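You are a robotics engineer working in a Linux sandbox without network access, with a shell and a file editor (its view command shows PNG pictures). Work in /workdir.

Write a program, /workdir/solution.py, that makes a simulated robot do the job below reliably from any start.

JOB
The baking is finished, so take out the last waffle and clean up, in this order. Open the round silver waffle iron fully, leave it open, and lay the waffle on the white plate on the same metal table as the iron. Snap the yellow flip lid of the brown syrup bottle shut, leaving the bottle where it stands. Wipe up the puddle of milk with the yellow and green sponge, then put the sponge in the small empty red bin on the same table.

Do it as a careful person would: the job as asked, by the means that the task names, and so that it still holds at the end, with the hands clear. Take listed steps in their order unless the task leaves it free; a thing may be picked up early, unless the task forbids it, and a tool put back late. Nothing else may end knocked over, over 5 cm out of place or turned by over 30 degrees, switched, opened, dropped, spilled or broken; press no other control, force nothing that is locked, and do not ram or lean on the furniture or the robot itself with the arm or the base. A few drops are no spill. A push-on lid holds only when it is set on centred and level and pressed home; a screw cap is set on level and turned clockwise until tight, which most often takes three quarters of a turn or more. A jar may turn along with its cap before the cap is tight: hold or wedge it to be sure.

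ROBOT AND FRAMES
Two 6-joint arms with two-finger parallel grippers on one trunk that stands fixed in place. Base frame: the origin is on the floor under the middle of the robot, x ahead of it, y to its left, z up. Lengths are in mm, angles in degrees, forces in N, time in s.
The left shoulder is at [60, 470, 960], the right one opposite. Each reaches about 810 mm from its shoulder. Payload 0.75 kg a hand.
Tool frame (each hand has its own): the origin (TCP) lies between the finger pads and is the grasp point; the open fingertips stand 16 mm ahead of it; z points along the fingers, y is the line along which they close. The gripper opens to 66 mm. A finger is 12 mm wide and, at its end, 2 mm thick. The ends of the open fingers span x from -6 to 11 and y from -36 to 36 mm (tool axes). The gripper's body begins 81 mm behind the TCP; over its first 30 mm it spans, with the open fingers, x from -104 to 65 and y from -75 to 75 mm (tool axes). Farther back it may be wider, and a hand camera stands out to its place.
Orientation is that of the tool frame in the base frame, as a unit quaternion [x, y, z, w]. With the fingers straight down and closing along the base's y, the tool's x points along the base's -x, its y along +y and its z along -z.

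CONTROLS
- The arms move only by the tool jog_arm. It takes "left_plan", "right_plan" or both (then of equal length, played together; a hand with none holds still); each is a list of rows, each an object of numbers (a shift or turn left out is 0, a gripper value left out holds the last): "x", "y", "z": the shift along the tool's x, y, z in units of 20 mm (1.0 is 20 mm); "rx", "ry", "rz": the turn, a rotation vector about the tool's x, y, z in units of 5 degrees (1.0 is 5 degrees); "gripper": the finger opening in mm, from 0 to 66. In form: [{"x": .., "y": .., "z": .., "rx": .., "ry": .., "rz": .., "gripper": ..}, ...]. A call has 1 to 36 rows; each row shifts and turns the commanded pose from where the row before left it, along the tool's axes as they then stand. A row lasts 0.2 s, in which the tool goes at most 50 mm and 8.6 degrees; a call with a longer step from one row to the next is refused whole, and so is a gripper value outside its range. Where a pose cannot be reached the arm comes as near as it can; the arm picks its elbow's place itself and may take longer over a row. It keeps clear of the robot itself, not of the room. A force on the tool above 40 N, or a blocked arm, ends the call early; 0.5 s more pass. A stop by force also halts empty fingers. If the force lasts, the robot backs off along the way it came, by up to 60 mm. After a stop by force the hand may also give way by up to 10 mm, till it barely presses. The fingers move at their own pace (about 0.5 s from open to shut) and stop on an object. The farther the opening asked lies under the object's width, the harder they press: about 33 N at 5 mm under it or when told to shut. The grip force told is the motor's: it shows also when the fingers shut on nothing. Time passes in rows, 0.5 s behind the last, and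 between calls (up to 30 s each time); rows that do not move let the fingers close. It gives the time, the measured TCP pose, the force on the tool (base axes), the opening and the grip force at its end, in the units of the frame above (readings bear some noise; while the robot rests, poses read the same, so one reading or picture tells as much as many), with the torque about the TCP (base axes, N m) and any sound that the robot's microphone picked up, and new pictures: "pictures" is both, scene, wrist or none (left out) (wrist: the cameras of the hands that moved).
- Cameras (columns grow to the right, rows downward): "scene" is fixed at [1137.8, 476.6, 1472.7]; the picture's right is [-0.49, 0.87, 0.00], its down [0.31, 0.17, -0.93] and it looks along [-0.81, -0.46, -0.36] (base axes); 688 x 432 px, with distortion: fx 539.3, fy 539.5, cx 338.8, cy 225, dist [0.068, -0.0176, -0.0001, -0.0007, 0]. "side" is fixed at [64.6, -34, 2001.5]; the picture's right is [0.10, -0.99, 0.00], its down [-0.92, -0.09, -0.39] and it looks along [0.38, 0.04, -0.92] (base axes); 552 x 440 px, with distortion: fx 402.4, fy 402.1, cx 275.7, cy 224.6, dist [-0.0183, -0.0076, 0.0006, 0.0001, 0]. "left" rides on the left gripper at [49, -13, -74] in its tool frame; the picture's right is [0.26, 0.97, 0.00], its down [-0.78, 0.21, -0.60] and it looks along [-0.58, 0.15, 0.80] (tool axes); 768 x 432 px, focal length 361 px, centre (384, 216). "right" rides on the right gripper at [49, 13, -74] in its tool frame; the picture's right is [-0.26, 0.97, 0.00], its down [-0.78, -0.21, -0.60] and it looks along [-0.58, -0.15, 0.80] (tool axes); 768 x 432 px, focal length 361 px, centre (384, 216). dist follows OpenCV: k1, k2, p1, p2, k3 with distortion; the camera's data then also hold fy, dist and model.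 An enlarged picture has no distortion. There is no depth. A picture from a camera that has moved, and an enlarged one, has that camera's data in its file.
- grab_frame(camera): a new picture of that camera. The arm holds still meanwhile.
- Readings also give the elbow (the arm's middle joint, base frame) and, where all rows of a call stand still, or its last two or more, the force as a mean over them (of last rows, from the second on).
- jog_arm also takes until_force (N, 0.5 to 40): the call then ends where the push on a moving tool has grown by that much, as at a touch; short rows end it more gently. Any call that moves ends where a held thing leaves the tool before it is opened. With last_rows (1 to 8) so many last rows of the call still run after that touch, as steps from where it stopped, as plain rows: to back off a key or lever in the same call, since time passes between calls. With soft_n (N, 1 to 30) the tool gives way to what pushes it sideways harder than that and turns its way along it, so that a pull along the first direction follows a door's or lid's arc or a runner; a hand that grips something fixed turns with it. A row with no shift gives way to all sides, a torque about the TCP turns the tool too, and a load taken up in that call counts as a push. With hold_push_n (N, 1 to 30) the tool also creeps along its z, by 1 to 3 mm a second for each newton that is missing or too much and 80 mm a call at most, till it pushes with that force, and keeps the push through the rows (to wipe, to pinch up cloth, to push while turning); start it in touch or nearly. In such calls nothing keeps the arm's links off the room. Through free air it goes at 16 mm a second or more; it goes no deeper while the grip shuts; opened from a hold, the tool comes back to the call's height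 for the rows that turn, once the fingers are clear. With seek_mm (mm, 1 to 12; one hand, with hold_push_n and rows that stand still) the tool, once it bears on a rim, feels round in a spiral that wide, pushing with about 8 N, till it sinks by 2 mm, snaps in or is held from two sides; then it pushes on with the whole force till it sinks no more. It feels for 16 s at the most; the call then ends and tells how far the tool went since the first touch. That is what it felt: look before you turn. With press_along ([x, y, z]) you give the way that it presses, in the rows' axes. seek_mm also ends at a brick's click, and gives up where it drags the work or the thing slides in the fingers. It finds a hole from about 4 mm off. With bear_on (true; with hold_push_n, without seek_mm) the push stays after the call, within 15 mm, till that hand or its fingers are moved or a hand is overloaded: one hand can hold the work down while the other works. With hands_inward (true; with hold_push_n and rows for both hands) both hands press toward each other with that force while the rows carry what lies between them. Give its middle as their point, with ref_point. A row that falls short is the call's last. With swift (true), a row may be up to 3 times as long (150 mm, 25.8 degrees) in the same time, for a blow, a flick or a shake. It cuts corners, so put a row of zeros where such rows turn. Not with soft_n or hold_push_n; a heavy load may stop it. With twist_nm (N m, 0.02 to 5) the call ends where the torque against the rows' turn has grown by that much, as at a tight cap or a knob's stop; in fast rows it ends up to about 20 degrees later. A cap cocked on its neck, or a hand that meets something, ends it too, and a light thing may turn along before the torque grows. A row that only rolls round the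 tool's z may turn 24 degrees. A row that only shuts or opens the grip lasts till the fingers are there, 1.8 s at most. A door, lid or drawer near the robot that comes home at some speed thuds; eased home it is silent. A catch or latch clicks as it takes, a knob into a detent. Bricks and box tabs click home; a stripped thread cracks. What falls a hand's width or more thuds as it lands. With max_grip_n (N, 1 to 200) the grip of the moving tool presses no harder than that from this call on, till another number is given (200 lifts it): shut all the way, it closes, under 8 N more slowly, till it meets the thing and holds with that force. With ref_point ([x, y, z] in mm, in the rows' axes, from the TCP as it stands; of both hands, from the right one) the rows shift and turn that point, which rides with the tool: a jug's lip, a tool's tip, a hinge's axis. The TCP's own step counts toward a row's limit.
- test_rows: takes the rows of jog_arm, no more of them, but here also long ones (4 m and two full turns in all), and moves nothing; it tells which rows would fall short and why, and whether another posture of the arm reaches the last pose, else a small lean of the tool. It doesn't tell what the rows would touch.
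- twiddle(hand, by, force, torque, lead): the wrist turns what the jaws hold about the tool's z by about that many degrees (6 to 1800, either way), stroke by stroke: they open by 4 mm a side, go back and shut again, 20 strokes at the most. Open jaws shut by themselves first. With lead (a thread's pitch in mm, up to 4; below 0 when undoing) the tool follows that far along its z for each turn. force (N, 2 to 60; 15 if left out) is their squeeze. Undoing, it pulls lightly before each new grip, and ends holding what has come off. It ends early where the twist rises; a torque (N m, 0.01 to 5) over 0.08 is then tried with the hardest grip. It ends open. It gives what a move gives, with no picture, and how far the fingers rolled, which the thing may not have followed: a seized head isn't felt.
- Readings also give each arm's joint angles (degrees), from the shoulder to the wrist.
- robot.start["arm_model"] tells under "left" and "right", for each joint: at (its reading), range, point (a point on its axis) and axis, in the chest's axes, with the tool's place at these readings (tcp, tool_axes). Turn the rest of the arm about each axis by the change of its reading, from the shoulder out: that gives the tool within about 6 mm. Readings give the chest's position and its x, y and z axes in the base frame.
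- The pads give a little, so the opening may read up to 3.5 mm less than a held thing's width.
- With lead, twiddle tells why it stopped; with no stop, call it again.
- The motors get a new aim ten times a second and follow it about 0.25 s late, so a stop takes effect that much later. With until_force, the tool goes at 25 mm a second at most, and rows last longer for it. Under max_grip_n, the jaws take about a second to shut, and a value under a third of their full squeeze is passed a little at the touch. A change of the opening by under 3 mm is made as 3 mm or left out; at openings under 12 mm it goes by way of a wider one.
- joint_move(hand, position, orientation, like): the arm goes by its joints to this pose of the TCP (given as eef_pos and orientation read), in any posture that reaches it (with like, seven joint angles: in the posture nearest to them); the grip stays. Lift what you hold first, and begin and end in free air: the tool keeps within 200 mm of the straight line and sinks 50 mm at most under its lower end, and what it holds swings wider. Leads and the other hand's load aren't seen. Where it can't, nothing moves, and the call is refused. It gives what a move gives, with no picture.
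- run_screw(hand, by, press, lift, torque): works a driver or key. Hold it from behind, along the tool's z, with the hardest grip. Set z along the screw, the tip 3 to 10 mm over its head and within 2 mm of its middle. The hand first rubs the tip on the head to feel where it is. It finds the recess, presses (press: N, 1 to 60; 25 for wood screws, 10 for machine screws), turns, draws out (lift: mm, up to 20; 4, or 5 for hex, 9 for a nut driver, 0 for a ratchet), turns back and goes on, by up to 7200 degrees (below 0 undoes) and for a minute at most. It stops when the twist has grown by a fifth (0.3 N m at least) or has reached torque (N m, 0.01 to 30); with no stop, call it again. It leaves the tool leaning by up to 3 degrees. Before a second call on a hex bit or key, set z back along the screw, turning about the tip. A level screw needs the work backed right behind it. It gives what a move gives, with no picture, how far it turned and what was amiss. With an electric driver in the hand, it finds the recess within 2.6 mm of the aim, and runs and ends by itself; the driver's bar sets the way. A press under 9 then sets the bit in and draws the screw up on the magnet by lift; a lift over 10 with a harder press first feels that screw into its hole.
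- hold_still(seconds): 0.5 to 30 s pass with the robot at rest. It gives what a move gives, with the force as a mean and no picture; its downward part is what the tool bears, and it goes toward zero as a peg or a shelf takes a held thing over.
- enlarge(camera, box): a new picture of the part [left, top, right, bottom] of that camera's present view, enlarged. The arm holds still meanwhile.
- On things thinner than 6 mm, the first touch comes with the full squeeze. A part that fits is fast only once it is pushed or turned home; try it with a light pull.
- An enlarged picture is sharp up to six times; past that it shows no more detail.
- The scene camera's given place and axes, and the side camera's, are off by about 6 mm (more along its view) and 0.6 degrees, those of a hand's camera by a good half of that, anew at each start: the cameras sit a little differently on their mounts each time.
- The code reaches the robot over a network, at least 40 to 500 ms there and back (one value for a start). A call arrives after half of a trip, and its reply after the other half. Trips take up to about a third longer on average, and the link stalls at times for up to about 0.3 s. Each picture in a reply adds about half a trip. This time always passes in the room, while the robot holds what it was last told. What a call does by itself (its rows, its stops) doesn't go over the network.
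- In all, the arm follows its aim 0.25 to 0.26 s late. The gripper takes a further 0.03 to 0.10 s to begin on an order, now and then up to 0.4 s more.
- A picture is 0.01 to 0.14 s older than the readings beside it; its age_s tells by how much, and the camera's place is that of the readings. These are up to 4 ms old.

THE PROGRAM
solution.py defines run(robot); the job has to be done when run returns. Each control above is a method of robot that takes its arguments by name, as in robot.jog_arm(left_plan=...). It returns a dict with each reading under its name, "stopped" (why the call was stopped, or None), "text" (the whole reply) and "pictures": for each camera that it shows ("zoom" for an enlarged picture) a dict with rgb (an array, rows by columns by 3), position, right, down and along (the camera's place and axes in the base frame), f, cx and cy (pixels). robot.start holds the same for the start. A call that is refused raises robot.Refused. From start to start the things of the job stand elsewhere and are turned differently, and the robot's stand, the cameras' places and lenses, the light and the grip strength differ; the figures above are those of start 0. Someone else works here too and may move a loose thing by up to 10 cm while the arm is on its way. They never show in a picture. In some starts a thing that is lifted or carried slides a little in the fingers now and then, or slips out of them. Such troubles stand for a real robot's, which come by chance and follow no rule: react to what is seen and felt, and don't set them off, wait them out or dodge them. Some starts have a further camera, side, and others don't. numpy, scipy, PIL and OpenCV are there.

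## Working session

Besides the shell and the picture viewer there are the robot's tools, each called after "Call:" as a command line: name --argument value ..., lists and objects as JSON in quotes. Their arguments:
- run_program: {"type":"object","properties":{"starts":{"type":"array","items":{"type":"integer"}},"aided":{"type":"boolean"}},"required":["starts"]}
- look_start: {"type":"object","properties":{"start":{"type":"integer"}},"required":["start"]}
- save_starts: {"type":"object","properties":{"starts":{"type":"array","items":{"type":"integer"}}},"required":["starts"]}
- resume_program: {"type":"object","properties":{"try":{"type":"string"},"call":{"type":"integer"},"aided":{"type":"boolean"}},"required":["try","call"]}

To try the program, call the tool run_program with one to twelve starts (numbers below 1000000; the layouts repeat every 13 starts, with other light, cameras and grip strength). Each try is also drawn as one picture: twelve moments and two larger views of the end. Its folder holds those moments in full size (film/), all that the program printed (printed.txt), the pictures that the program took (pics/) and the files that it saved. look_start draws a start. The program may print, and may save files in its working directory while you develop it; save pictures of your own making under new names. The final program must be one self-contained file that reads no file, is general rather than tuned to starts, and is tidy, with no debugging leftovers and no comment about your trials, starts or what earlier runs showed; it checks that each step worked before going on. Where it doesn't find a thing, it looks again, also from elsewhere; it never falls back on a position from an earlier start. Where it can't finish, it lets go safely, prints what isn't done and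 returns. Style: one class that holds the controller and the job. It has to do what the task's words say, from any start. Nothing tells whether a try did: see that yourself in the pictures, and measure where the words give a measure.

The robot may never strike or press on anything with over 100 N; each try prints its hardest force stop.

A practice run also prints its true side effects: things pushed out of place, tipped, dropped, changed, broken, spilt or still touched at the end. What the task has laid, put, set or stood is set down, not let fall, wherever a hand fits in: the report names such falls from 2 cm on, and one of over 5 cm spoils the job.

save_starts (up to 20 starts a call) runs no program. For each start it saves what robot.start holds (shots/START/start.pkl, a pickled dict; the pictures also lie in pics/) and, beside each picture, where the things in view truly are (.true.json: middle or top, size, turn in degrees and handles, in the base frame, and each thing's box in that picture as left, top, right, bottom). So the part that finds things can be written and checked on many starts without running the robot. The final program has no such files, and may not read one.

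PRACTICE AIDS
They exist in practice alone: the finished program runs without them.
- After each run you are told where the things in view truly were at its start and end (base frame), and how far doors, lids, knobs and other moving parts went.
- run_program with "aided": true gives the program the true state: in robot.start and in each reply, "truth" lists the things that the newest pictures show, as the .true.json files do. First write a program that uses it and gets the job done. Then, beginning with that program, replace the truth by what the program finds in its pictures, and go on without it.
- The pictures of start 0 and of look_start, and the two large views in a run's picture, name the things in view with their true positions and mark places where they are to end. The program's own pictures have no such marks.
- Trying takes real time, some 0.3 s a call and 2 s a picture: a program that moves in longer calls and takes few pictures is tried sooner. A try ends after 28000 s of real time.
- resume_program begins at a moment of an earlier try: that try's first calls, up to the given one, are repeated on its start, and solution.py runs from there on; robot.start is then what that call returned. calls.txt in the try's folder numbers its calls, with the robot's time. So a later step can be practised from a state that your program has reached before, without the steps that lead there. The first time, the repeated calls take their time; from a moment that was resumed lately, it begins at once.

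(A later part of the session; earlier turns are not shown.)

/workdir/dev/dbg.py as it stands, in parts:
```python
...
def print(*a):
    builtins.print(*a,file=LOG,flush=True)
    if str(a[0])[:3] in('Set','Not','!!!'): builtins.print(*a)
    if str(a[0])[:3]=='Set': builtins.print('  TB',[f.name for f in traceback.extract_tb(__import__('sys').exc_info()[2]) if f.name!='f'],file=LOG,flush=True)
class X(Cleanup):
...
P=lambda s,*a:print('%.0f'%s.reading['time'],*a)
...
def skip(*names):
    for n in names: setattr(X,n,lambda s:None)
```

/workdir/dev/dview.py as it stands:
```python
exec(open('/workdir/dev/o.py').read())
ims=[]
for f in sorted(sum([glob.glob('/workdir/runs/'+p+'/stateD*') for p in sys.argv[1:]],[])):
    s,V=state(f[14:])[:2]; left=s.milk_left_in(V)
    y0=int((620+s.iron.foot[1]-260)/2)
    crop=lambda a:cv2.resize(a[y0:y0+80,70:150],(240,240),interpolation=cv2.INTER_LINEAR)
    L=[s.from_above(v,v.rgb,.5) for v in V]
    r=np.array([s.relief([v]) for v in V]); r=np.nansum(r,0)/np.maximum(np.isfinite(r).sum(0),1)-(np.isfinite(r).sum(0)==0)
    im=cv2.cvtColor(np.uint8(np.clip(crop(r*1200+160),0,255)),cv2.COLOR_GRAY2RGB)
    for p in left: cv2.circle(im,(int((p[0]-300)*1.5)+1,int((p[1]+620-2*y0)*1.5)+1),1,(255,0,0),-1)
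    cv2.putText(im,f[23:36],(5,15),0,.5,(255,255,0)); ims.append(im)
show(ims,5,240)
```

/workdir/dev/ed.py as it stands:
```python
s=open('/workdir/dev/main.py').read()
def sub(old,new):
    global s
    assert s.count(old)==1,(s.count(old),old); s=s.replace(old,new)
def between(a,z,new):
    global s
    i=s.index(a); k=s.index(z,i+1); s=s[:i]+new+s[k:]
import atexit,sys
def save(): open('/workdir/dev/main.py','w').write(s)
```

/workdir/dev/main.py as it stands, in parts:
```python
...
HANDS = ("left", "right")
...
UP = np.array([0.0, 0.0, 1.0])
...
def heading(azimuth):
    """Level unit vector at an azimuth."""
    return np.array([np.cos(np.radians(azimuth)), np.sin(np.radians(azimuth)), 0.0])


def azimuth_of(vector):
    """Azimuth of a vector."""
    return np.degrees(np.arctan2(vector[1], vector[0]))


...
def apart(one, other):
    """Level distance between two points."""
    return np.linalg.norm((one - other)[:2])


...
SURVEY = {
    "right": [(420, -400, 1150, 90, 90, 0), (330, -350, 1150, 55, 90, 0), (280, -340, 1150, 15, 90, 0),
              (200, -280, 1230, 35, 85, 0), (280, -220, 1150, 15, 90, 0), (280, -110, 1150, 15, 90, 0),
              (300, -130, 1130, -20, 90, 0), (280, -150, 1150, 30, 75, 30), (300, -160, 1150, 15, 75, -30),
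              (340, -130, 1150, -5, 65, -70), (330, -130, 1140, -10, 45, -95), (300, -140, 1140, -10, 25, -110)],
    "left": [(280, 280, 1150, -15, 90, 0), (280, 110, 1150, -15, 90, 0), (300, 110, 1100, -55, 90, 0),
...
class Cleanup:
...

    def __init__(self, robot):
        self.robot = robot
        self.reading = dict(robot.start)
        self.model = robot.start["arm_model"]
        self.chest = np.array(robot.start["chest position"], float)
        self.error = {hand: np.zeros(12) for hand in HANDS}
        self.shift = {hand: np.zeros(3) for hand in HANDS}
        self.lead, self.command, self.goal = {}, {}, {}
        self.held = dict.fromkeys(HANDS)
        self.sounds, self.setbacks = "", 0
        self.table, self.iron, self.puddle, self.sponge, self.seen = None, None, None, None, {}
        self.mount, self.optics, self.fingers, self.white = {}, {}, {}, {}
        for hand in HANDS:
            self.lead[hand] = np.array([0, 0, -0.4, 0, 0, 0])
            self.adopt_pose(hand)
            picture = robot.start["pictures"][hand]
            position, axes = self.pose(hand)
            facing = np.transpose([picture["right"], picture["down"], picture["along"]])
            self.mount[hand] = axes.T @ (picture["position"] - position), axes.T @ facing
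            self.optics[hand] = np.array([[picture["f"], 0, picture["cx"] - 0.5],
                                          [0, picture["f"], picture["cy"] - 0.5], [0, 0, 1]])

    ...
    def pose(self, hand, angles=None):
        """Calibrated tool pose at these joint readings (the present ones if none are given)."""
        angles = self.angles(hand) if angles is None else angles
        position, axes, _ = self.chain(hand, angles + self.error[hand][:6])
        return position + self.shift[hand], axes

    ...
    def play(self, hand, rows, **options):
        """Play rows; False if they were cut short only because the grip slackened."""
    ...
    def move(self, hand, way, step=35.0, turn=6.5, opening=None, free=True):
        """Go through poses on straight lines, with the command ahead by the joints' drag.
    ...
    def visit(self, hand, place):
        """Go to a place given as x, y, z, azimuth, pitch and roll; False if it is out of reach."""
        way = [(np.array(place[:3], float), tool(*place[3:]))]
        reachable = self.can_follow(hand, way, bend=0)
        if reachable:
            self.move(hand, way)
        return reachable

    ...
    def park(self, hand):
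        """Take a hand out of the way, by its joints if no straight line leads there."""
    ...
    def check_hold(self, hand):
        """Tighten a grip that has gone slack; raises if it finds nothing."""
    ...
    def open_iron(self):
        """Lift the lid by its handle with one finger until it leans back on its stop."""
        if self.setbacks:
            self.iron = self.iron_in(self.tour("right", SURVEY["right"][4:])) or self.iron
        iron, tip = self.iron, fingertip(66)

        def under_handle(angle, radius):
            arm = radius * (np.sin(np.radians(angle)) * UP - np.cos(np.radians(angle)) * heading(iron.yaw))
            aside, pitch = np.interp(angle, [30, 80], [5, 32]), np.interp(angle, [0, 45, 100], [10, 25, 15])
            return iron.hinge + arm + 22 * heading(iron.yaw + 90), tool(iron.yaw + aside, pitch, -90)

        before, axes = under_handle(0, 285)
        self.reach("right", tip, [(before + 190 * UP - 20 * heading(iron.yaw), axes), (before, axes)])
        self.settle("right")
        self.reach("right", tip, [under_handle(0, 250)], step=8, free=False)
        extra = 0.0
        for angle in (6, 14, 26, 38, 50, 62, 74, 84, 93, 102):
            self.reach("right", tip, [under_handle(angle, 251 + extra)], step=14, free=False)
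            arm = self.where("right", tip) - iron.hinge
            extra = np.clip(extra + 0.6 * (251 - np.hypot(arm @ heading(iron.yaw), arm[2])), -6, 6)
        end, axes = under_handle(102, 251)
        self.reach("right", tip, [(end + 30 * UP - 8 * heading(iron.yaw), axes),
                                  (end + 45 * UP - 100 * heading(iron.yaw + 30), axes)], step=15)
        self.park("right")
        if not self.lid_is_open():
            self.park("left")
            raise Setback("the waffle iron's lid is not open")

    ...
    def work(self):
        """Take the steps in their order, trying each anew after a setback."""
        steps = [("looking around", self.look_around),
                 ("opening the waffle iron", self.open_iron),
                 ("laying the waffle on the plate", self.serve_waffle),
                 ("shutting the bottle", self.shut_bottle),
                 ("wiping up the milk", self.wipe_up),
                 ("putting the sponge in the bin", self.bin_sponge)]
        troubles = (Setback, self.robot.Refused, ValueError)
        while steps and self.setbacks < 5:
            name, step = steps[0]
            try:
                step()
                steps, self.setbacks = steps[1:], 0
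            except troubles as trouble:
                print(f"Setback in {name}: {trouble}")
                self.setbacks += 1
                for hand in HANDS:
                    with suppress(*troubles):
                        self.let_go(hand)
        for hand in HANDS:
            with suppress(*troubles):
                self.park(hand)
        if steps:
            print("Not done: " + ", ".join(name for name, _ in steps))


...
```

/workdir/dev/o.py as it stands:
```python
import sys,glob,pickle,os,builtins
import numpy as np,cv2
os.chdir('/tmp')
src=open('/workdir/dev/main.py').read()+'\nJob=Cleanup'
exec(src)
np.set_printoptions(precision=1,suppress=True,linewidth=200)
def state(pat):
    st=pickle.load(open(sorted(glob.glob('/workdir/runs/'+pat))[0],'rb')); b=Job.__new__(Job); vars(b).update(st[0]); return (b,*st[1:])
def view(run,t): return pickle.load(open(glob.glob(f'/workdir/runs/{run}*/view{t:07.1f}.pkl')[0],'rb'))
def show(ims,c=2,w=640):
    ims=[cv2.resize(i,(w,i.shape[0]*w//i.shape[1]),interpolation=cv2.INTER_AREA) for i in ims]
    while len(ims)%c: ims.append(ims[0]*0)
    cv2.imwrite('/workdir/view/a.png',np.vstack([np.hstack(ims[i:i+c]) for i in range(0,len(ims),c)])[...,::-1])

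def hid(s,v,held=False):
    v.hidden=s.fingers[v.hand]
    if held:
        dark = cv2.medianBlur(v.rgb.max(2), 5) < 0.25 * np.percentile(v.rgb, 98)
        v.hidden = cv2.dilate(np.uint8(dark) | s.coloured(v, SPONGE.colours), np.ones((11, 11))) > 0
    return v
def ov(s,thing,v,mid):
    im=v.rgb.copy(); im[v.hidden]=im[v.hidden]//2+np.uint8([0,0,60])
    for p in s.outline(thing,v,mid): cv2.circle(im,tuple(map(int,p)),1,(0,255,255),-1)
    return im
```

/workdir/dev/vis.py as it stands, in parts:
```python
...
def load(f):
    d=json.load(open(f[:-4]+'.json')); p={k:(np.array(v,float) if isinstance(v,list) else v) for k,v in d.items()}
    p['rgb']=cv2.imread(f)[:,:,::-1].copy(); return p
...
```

```bash
cd /workdir; head -14 runs/056_start139/log.txt; sed -n 70,100p runs/056_start139/calls.txt | tr '\n' ';'; echo; sed -n 8,32p runs/056_start142/log.txt;  grep -h "milk" runs/056*/log.txt | tr '\n' ';'; python3 dev/dview.py '056*'
```

```text
39 cal [-0.   0.3 -0.1 -3.7 -1.  -1.1  2.5  2.4 -4.6 -0.3  0.4  0.1]
91 cal [ 0.   0.4 -0.1 -3.3 -0.7  2.8 -0.5 -0.8  8.2  0.1 -0.   0. ]
97 bottle [ 337.3 -183.5  851.5] 89 [68.9]
97 sponge [ 363.1 -363.9  851.5] -1 [16.2 -3.2  0.2]
97 bin [ 494.  -322.3  851.5] 92 []
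97 plate 5 [416.  142.  851.5]
97 puddle (array([ 330. , -352. ,  851.5]), array([ 414. , -248. ,  851.5]))
Setback in opening the waffle iron: the right arm was stopped
  TB ['work', 'open_iron', 'reach', 'move', 'play']
208 waffletop [ 489.4 -106.6  851.5] [48. 52. 52.]
214 waffle [ 489.7 -107.   851.5] 4 [53.3]
220 W [-86.  24.  55.  40.] [-86.5   0.   18.6] 39.9 0.0 
232 W [-56  -2  42  19] [-56.1   1.9   0.5] 19.5 0.6 
235 grasp 9.2 3.7
70 91.1 s grab_frame;71 97.2 s jog_arm;72 102.9 s jog_arm;73 103.9 s jog_arm;74 104.8 s jog_arm;75 105.8 s jog_arm;76 106.8 s jog_arm;77 107.8 s jog_arm;78 109.6 s jog_arm;79 110.7 s jog_arm;80 112.1 s jog_arm;81 113.7 s jog_arm;82 115.3 s jog_arm;83 117.0 s jog_arm;84 118.6 s jog_arm;85 120.3 s jog_arm;86 122.0 s jog_arm;87 123.3 s jog_arm;88 125.2 s jog_arm;89 126.5 s jog_arm;90 127.9 s jog_arm;91 128.9 s jog_arm;92 130.0 s jog_arm;93 131.2 s jog_arm;94 136.2 s jog_arm;95 138.2 s jog_arm;96 139.5 s hold_still;97 139.8 s grab_frame;98 141.4 s jog_arm;99 142.7 s hold_still;100 142.9 s grab_frame;
150 waffletop [490.8 -99.5 850.9] [52. 54. 56.]
155 waffle [ 493.4 -101.7  850.9] -7 [54.2]
161 W [-85.  24.  55.  40.] [-86.2   1.2  20.8] 40.0 0.0 
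176 W [-56  -2  42  19] [-56.3   1.9   1.2] 19.4 0.4 
179 grasp 8.8 3.5
Setback in laying the waffle on the plate: the waffle is not in the fingers
  TB ['work', 'serve_waffle', 'take_waffle', 'draw_over_rim', 'lead_tip', 'reach', 'move', 'check_hold']
192 W [-45  45  65  40] [-45.8  -0.3  45.3] 40.0 0.0 
214 waffletop [ 501.3 -102.   850.9] [50. 52. 54.]
214 plate 2 [434.  142.  850.9]
220 waffle [ 499.4 -101.   850.9] 2 [55.3]
225 W [-80.  24.  55.  40.] [-80.8   0.5  19. ] 38.9 0.1 
239 W [-56  -2  42  19] [-55.4   1.5   1.2] 18.3 0.8 
243 grasp 7.5 4.8
250 W [-136   24   48    0] [-140.8   -0.4   23. ] 7.3 4.7 
254 W [-146    9   50   66] [-147.6   -1.6    5.1] 66.0 0.0 
259 W [-59  -8  42  66] [-59.6  -0.5 -12.4] 66.0 0.0 
262 W [-57  12  42  19] [-58.1  -0.6  12.2] 20.9 0.0 
266 grasp 9.9 3.4
270 W [-44 138  42   0] [-46.9   0.7 136.4] 6.2 5.2 
275 plate 1 [432.  142.  850.9]
289 W [-53.  19.  42.   0.] [-54.9   3.3  16. ] 6.2 5.9 
300 W [-115   70   55   34] [-116.4   -1.2   70. ] 34.1 0.1 
302 W [-120  150   60   66] [-122.4   -1.   151.2] 66.0 0.1 
310 waffletop [426.6 141.8 850.9] [20. 22. 24.]
339 milk 1;449 milk 0;344 milk 0;335 milk 1;382 milk 6;348 milk 15;416 milk 7;436 milk 0;342 milk 3;356 milk 2;454 milk 6;386 milk 13;464 milk 2;333 milk 3;
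```

View /workdir/view/a.png

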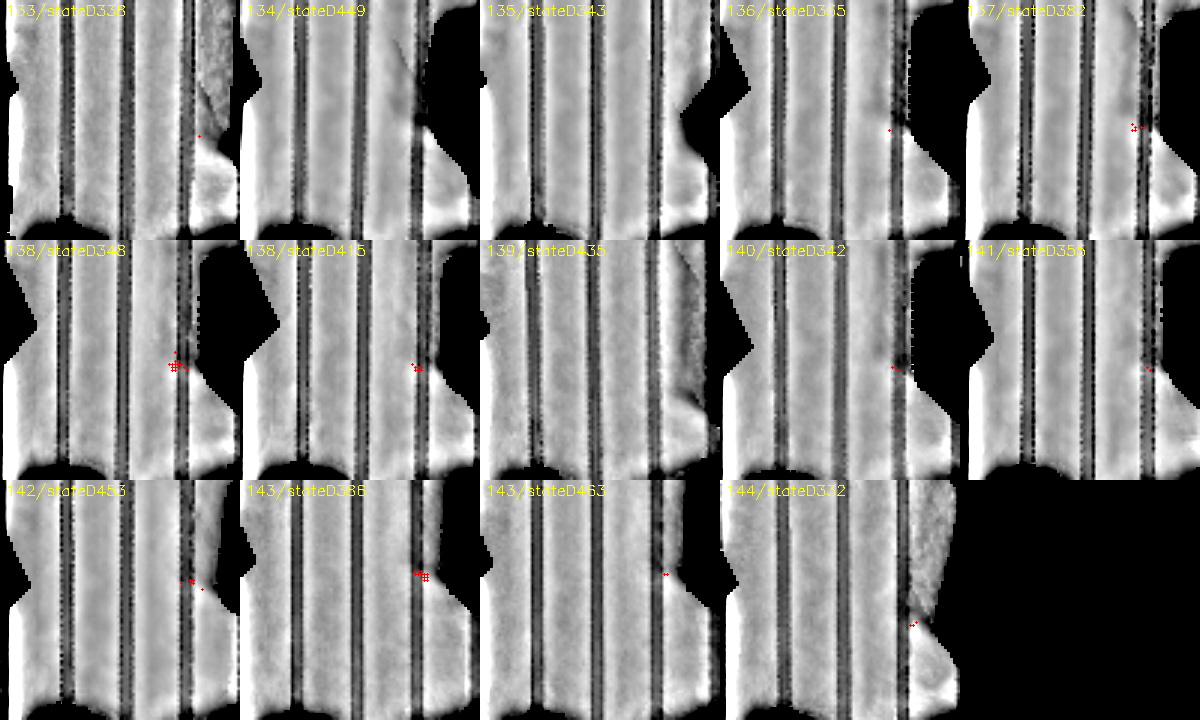

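```bash
cd /workdir; cp dev/main.py dev/old/main_056.py; cat > /tmp/p.py <<'E'
exec(open('/workdir/dev/ed.py').read())
sub('[under_handle(angle, 251 + extra)], step=14, free=False)','[under_handle(angle, 251 + extra)], step=14 if angle < 95 else 7, free=False)')
save()
E
python3 /tmp/p.py; python3 - <<'E'
exec(open('/workdir/dev/o.py').read())
for n in (133,134,140):
    s=state(f'056_start{n}/stateD*')[0]; out=[]
    for f in sorted(glob.glob(f'/workdir/runs/056_start{n}/view*.pkl')):
        v=pickle.load(open(f,'rb'))
        if v.hidden is None or (v.hidden==s.fingers[v.hand]).all(): continue
        p,ax=s.pose(v.hand,v.angles); c=p+(55*heading(azimuth_of(ax[:,2])) if v.hand=='left' else 0)
        out.append((v.hand[0],np.round(c).astype(int).tolist()))
    print(n,out)
E
```

```text
133 [('l', [445, 71, 1187]), ('r', [343, -359, 900]), ('r', [490, -564, 1168]), ('r', [374, -550, 1170]), ('r', [228, -500, 1170]), ('r', [355, -519, 1194]), ('r', [468, -579, 1191]), ('r', [468, -579, 1192])]
134 [('l', [391, 15, 1200]), ('r', [347, -335, 904]), ('r', [507, -528, 1162]), ('r', [377, -542, 1162]), ('r', [233, -492, 1163]), ('r', [362, -497, 1188]), ('r', [473, -555, 1187]), ('r', [473, -555, 1187])]
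140 [('l', [387, 7, 1199]), ('r', [362, -413, 901]), ('r', [503, -592, 1158]), ('r', [392, -583, 1159]), ('r', [246, -540, 1160]), ('r', [372, -558, 1183]), ('r', [459, -622, 1182]), ('r', [459, -622, 1183])]
```

```bash
cd /workdir; cat > dev/e17.py <<'E'
def run(robot):
    s=X(robot); skip('open_iron','serve_waffle'); n=[0]
    def slip(s):
        P(s,'SLIP'); s.play('right',[{'gripper':66.}]*6); s.check_hold('right')
    old=X.rise
    def rise(s,h):
        p,ax=s.pose(h)
        if s.held[h] and n[0]==0:
            n[0]=1; s.move(h,[(p+35*UP,ax)],step=5,free=False); slip(s)
        old(s,h)
    X.rise=rise
    old2=X.carry_sponge
    def carry(s,p,ax):
        old2(s,p,ax)
        if n[0]==1 and apart(p,s.seen['bin'].foot)<5: n[0]=2; slip(s)
    X.carry_sponge=carry
    s.work()
E
dev/mk e17
```

```text
(no output)
```

Call:
run_program --starts '[133,136,140]' --aided true

```text
start 133: the program ran to its end; ended at 363 s after 233 calls; force stops 0; side effects: none; picture: runs/057_start133/film.png
truly, at the start (base frame, mm): waffle iron lid middle [480.0, -100.0, 925.0], turned to -0.0 degrees (shut 0.0, open 100.0); side plate middle [414.0, 192.0, 860.0], turned -152.0 degrees; maple flavour bottle flip lid middle [340.0, -164.0, 1037.0], turned to 70.0 degrees (shut 0.0, open 150.0); sponge middle [353.0, -369.0, 866.0]; red bin top [496.0, -324.0, 854.0], turned 2.0 degrees; maple flavour bottle middle [340.0, -180.0, 933.0], turned 0.0 degrees; small bin middle [496.0, -324.0, 878.0], turned 2.0 degrees
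truly, at the end (base frame, mm): waffle iron lid middle [480.0, -100.0, 925.0], turned to -0.0 degrees (shut 0.0, open 100.0); side plate middle [414.0, 192.0, 860.0], turned -152.0 degrees; maple flavour bottle flip lid middle [340.0, -180.0, 1021.0], turned to -0.0 degrees (shut 0.0, open 150.0); sponge middle [497.0, -322.0, 870.0]; red bin top [496.0, -324.0, 854.0], turned 2.0 degrees; maple flavour bottle middle [340.0, -180.0, 933.0], turned 0.0 degrees; small bin middle [496.0, -324.0, 878.0], turned 2.0 degrees; browning dial middle [490.0, -100.0, 954.0], turned to 0.0 degrees (shut 0.0, open 240.0)
truly, parts that move: waffle iron lid turns from 0 (shut) to 100 (open) degrees: -0 at the start, -0 to -0 on the way, -0 at the end; maple flavour bottle flip lid turns from 0 (shut) to 150 (open) degrees: 70 at the start, -0 to 70 on the way, -0 at the end; browning dial turns from 0 (shut) to 240 (open) degrees: 0 at the start, 0 to 0 on the way, 0 at the end
Setback in wiping up the milk: the sponge is not in the fingers
Setback in putting the sponge in the bin: the sponge is not in the fingers

start 136: the program ran to its end; ended at 354 s after 220 calls; force stops 0; side effects: none; picture: runs/057_start136/film.png
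truly, at the start (base frame, mm): waffle iron lid middle [480.0, -100.0, 925.0], turned to -0.0 degrees (shut 0.0, open 100.0); side plate middle [439.0, 143.0, 860.0], turned 86.0 degrees; maple flavour bottle flip lid middle [340.0, -164.0, 1037.0], turned to 70.0 degrees (shut 0.0, open 150.0); sponge middle [370.0, -360.0, 866.0]; red bin top [505.0, -310.0, 854.0], turned -90.0 degrees; maple flavour bottle middle [340.0, -180.0, 933.0], turned 0.0 degrees; small bin middle [505.0, -310.0, 878.0], turned -90.0 degrees
truly, at the end (base frame, mm): waffle iron lid middle [480.0, -100.0, 925.0], turned to -0.0 degrees (shut 0.0, open 100.0); side plate middle [439.0, 143.0, 860.0], turned 86.0 degrees; maple flavour bottle flip lid middle [340.0, -180.0, 1021.0], turned to -0.0 degrees (shut 0.0, open 150.0); sponge middle [522.0, -308.0, 871.0]; red bin top [509.0, -309.0, 854.0], turned -90.0 degrees; maple flavour bottle middle [340.0, -180.0, 933.0], turned 0.0 degrees; small bin middle [509.0, -309.0, 878.0], turned -90.0 degrees; browning dial middle [490.0, -100.0, 954.0], turned to 0.0 degrees (shut 0.0, open 240.0)
truly, parts that move: waffle iron lid turns from 0 (shut) to 100 (open) degrees: -0 at the start, -0 to -0 on the way, -0 at the end; maple flavour bottle flip lid turns from 0 (shut) to 150 (open) degrees: 70 at the start, -0 to 70 on the way, -0 at the end; browning dial turns from 0 (shut) to 240 (open) degrees: 0 at the start, 0 to 0 on the way, 0 at the end
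Setback in wiping up the milk: the sponge is not in the fingers
Setback in putting the sponge in the bin: the sponge is not in the fingers

start 140: the program ran to its end; ended at 396 s after 235 calls; force stops 0; side effects: none; picture: runs/057_start140/film.png
truly, at the start (base frame, mm): waffle iron lid middle [480.0, -150.0, 925.0], turned to -0.0 degrees (shut 0.0, open 100.0); side plate middle [374.0, 98.0, 860.0], turned 3.0 degrees; maple flavour bottle flip lid middle [340.0, -214.0, 1037.0], turned to 70.0 degrees (shut 0.0, open 150.0); sponge middle [360.0, -397.0, 866.0]; red bin top [505.0, -360.0, 854.0], turned -90.0 degrees; maple flavour bottle middle [340.0, -230.0, 933.0], turned 0.0 degrees; small bin middle [505.0, -360.0, 878.0], turned -90.0 degrees; browning dial middle [490.0, -150.0, 954.0], turned to 0.0 degrees (shut 0.0, open 240.0); skewer fork middle [632.0, 624.0, 871.0], turned -91.0 degrees
truly, at the end (base frame, mm): waffle iron lid middle [480.0, -150.0, 925.0], turned to -0.0 degrees (shut 0.0, open 100.0); side plate middle [374.0, 98.0, 860.0], turned 3.0 degrees; maple flavour bottle flip lid middle [340.0, -230.0, 1021.0], turned to -0.0 degrees (shut 0.0, open 150.0); sponge middle [501.0, -364.0, 870.0]; red bin top [505.0, -360.0, 854.0], turned -90.0 degrees; maple flavour bottle middle [340.0, -230.0, 933.0], turned 0.0 degrees; small bin middle [505.0, -360.0, 878.0], turned -90.0 degrees; browning dial middle [490.0, -150.0, 954.0], turned to 0.0 degrees (shut 0.0, open 240.0); waffle iron middle [484.0, -150.0, 876.0], turned -90.0 degrees
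truly, parts that move: waffle iron lid turns from 0 (shut) to 100 (open) degrees: -0 at the start, -0 to -0 on the way, -0 at the end; maple flavour bottle flip lid turns from 0 (shut) to 150 (open) degrees: 70 at the start, -0 to 70 on the way, -0 at the end; browning dial turns from 0 (shut) to 240 (open) degrees: 0 at the start, 0 to 0 on the way, 0 at the end
Setback in wiping up the milk: the sponge is not in the fingers
Setback in putting the sponge in the bin: the sponge is not in the fingers
```

```bash
cd /workdir; cat > dev/e18.py <<'E'
def run(robot):
    s=X(robot); skip('shut_bottle','wipe_up','bin_sponge'); n=[0]
    def slip(s):
        P(s,'SLIP'); s.play('left',[{'gripper':60.}]*8); s.check_hold('left')
    old=X.lead_tip
    def lt(s,m,az,st,**k):
        if n[0]==0 and st[0][:2]==(-52,60):
            n[0]=1; old(s,m,az,st[:1],**k); slip(s)
        if n[0]==1 and len(st)==6:
            n[0]=2; m2=m+(s.iron.foot-m)*[0,.3,0]; old(s,m2,az,st[:3],**k); slip(s)
        old(s,m,az,st,**k)
    X.lead_tip=lt
    s.work()
E
dev/mk e18
```

```text
(no output)
```

Call:
run_program --starts '[133,134,144]' --aided true

```text
start 133: the program ran to its end; ended at 256 s after 169 calls; force stops 0; side effects: sponge was laid on the spill, not wiped over it; picture: runs/058_start133/film.png
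truly, at the start (base frame, mm): waffle iron lid middle [480.0, -100.0, 925.0], turned to -0.0 degrees (shut 0.0, open 100.0); side plate middle [414.0, 192.0, 860.0], turned -152.0 degrees; maple flavour bottle flip lid middle [340.0, -164.0, 1037.0], turned to 70.0 degrees (shut 0.0, open 150.0); sponge middle [353.0, -369.0, 866.0]; red bin top [496.0, -324.0, 854.0], turned 2.0 degrees; maple flavour bottle middle [340.0, -180.0, 933.0], turned 0.0 degrees; small bin middle [496.0, -324.0, 878.0], turned 2.0 degrees
truly, at the end (base frame, mm): waffle iron lid middle [648.0, -99.0, 1027.0], turned to 100.0 degrees (shut 0.0, open 100.0); waffle middle [416.0, 173.0, 866.0]; side plate middle [424.0, 176.0, 860.0], turned -154.0 degrees; maple flavour bottle flip lid middle [340.0, -164.0, 1037.0], turned to 70.0 degrees (shut 0.0, open 150.0); sponge middle [353.0, -369.0, 866.0]; red bin top [496.0, -324.0, 854.0], turned 2.0 degrees; maple flavour bottle middle [340.0, -180.0, 933.0], turned 0.0 degrees; small bin middle [496.0, -324.0, 878.0], turned 2.0 degrees
truly, parts that move: waffle iron lid turns from 0 (shut) to 100 (open) degrees: -0 at the start, -0 to 100 on the way, 100 at the end; maple flavour bottle flip lid turns from 0 (shut) to 150 (open) degrees: 70 at the start, 70 to 70 on the way, 70 at the end; browning dial turns from 0 (shut) to 240 (open) degrees: 0 at the start, 0 to 0 on the way, 0 at the end

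start 134: the program ran to its end; ended at 343 s after 173 calls; force stops 0; side effects: sponge was laid on the spill, not wiped over it; picture: runs/058_start134/film.png
truly, at the start (base frame, mm): waffle iron lid middle [480.0, -100.0, 925.0], turned to -0.0 degrees (shut 0.0, open 100.0); side plate middle [395.0, 70.0, 860.0], turned -90.0 degrees; maple flavour bottle flip lid middle [340.0, -164.0, 1037.0], turned to 70.0 degrees (shut 0.0, open 150.0); sponge middle [361.0, -354.0, 866.0]; red bin top [505.0, -310.0, 854.0], turned -90.0 degrees; maple flavour bottle middle [340.0, -180.0, 933.0], turned 0.0 degrees; small bin middle [505.0, -310.0, 878.0], turned -90.0 degrees
truly, at the end (base frame, mm): waffle iron lid middle [647.0, -100.0, 1027.0], turned to 100.0 degrees (shut 0.0, open 100.0); waffle middle [386.0, 97.0, 870.0]; side plate middle [394.0, 73.0, 865.0], turned -90.0 degrees; maple flavour bottle flip lid middle [340.0, -164.0, 1037.0], turned to 70.0 degrees (shut 0.0, open 150.0); sponge middle [361.0, -354.0, 866.0]; red bin top [505.0, -310.0, 854.0], turned -90.0 degrees; maple flavour bottle middle [340.0, -180.0, 933.0], turned 0.0 degrees; small bin middle [505.0, -310.0, 878.0], turned -90.0 degrees
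truly, parts that move: waffle iron lid turns from 0 (shut) to 100 (open) degrees: -0 at the start, -0 to 100 on the way, 100 at the end; maple flavour bottle flip lid turns from 0 (shut) to 150 (open) degrees: 70 at the start, 70 to 70 on the way, 70 at the end; browning dial turns from 0 (shut) to 240 (open) degrees: 0 at the start, 0 to 0 on the way, 0 at the end
Setback in laying the waffle on the plate: the waffle does not lie on the plate

start 144: the program ran to its end; ended at 248 s after 167 calls; force stops 0; side effects: sponge was laid on the spill, not wiped over it; picture: runs/058_start144/film.png
truly, at the start (base frame, mm): waffle iron lid middle [480.0, -100.0, 925.0], turned to -0.0 degrees (shut 0.0, open 100.0); side plate middle [419.0, 186.0, 860.0], turned 0.0 degrees; maple flavour bottle flip lid middle [340.0, -164.0, 1037.0], turned to 70.0 degrees (shut 0.0, open 150.0); sponge middle [351.0, -355.0, 866.0]; red bin top [497.0, -321.0, 854.0], turned -166.0 degrees; maple flavour bottle middle [340.0, -180.0, 933.0], turned 0.0 degrees; small bin middle [497.0, -321.0, 878.0], turned -166.0 degrees
truly, at the end (base frame, mm): waffle iron lid middle [648.0, -99.0, 1028.0], turned to 100.0 degrees (shut 0.0, open 100.0); waffle middle [424.0, 179.0, 866.0]; side plate middle [428.0, 175.0, 860.0], turned -3.0 degrees; maple flavour bottle flip lid middle [340.0, -164.0, 1037.0], turned to 70.0 degrees (shut 0.0, open 150.0); sponge middle [351.0, -355.0, 866.0]; red bin top [497.0, -321.0, 854.0], turned -166.0 degrees; maple flavour bottle middle [340.0, -180.0, 933.0], turned 0.0 degrees; small bin middle [497.0, -321.0, 878.0], turned -166.0 degrees
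truly, parts that move: waffle iron lid turns from 0 (shut) to 100 (open) degrees: -0 at the start, -0 to 100 on the way, 100 at the end; maple flavour bottle flip lid turns from 0 (shut) to 150 (open) degrees: 70 at the start, 70 to 70 on the way, 70 at the end; browning dial turns from 0 (shut) to 240 (open) degrees: 0 at the start, 0 to 0 on the way, 0 at the end
```

```bash
cd /workdir; tail -22 runs/058_start134/log.txt; python3 - <<'E'
exec(open('/workdir/dev/o.py').read())
F=sorted(glob.glob('/workdir/runs/058_start134/view*.pkl'))
show([pickle.load(open(f,'rb')).rgb for f in (F[-4],F[-3],F[-2],F[-1])],2,520)
E
```

```text
198 W [-56  -2  42  19] [-57.5  -0.8   0.9] 19.3 0.1 
202 grasp 7.6 4.2
209 W [-136   24   48    0] [-139.3   -0.7   23.8] 7.0 3.7 
215 W [-146    9   50   66] [-146.1    0.1    5.9] 66.1 0.1 
220 W [-59  -8  42  66] [-59.6   0.8 -11.8] 66.1 0.1 
225 W [-57  12  42  19] [-58.5   0.6  13.2] 22.1 0.2 
230 grasp 7.2 6.0
232 W [-52  60  42   0] [-54.7   1.6  59.7] 7.0 5.3 
232 SLIP
245 W [-44 138  42   0] [-47.4   0.2 137.5] 6.5 6.0 
250 plate 1 [394.   82.  851.8]
260 W [-18.  95.  42.   0.] [-21.8   3.2  96.3] 6.1 5.4 
260 SLIP
282 W [-53.  19.  42.   0.] [-56.7   3.5  15. ] 8.3 4.4 
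294 W [-115   70   55   34] [-114.9    1.4   71.7] 33.8 0.0 
295 W [-120  150   60   66] [-121.6    0.6  151.4] 65.9 0.1 
304 waffletop [382.1 107.5 851.8] [24. 26. 30.]
304 plate 2 [402.   72.  851.8]
Setback in laying the waffle on the plate: the waffle does not lie on the plate
  TB ['work', 'serve_waffle']
332 waffletop [382.6 107.4 851.8] [24. 26. 28.]
332 plate 2 [386.   98.  851.8]
```

View /workdir/view/a.png

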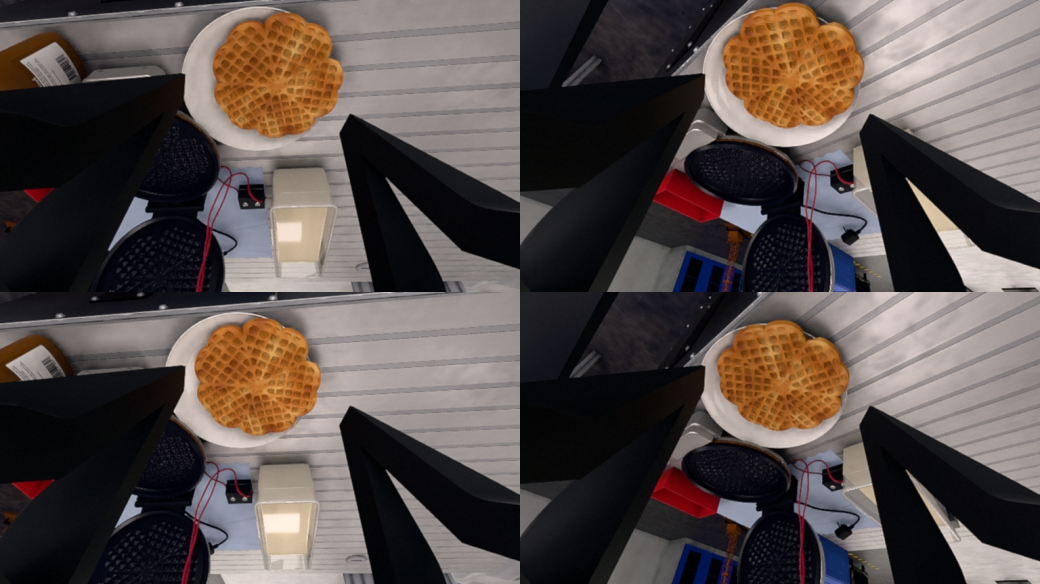

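```bash
cd /workdir; cat > /tmp/p.py <<'E'
exec(open('/workdir/dev/ed.py').read())
sub('troubles = (Setback, self.robot.Refused, ValueError)','troubles = (Setback, self.robot.Refused, ValueError, IndexError, RuntimeError, cv2.error)')
sub('''    def __init__(self, robot):
''','''    def __init__(self, robot):
        """Begin with the robot's own model of its arms and cameras."""
''')
save()
E
python3 /tmp/p.py; cat > dev/e19.py <<'E'
def run(robot):
    s=X(robot); s.visit('left',SURVEY['left'][6]); s.visit('right',SURVEY['right'][0])
    old=X.visit; X.visit=lambda *a:False
    for h in HANDS: s.park(h); builtins.print(s.pose(h)[0])
    X.visit=old
    for h in HANDS: s.park(h); builtins.print(s.pose(h)[0])
E
dev/mk e19
```

```text
(no output)
```

Call:
run_program --starts '[133]' --aided true

```text
start 133: the program ran to its end; ended at 14 s after 6 calls; force stops 0; side effects: sponge was laid on the spill, not wiped over it; picture: runs/059_start133/film.png
truly, at the start (base frame, mm): waffle iron lid middle [480.0, -100.0, 925.0], turned to -0.0 degrees (shut 0.0, open 100.0); side plate middle [414.0, 192.0, 860.0], turned -152.0 degrees; maple flavour bottle flip lid middle [340.0, -164.0, 1037.0], turned to 70.0 degrees (shut 0.0, open 150.0); sponge middle [353.0, -369.0, 866.0]; red bin top [496.0, -324.0, 854.0], turned 2.0 degrees; maple flavour bottle middle [340.0, -180.0, 933.0], turned 0.0 degrees; small bin middle [496.0, -324.0, 878.0], turned 2.0 degrees
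truly, at the end (base frame, mm): waffle iron lid middle [480.0, -100.0, 925.0], turned to -0.0 degrees (shut 0.0, open 100.0); side plate middle [414.0, 192.0, 860.0], turned -152.0 degrees; maple flavour bottle flip lid middle [340.0, -164.0, 1037.0], turned to 70.0 degrees (shut 0.0, open 150.0); sponge middle [353.0, -369.0, 866.0]; red bin top [496.0, -324.0, 854.0], turned 2.0 degrees; maple flavour bottle middle [340.0, -180.0, 933.0], turned 0.0 degrees; small bin middle [496.0, -324.0, 878.0], turned 2.0 degrees; browning dial middle [490.0, -100.0, 954.0], turned to 0.0 degrees (shut 0.0, open 240.0)
truly, parts that move: waffle iron lid turns from 0 (shut) to 100 (open) degrees: -0 at the start, -0 to -0 on the way, -0 at the end; maple flavour bottle flip lid turns from 0 (shut) to 150 (open) degrees: 70 at the start, 70 to 70 on the way, 70 at the end; browning dial turns from 0 (shut) to 240 (open) degrees: 0 at the start, 0 to 0 on the way, 0 at the end
[ 303.9  469.2 1148.9]
[ 305.6 -470.1 1153.3]
[ 294.6  380.3 1166. ]
[ 294.5 -421.7 1160.5]
```

```bash
cd /workdir; dev/mk final; grep -n -i "open(\|pickle\|truth\|print(\|#.*start\|trial" solution.py; wc -l solution.py
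```

```text
787:        if not self.lid_is_open():
791:    def lid_is_open(self):
1146:                print(f"Setback in {name}: {trouble}")
1155:            print("Not done: " + ", ".join(name for name, _ in steps))
1160 solution.py
```

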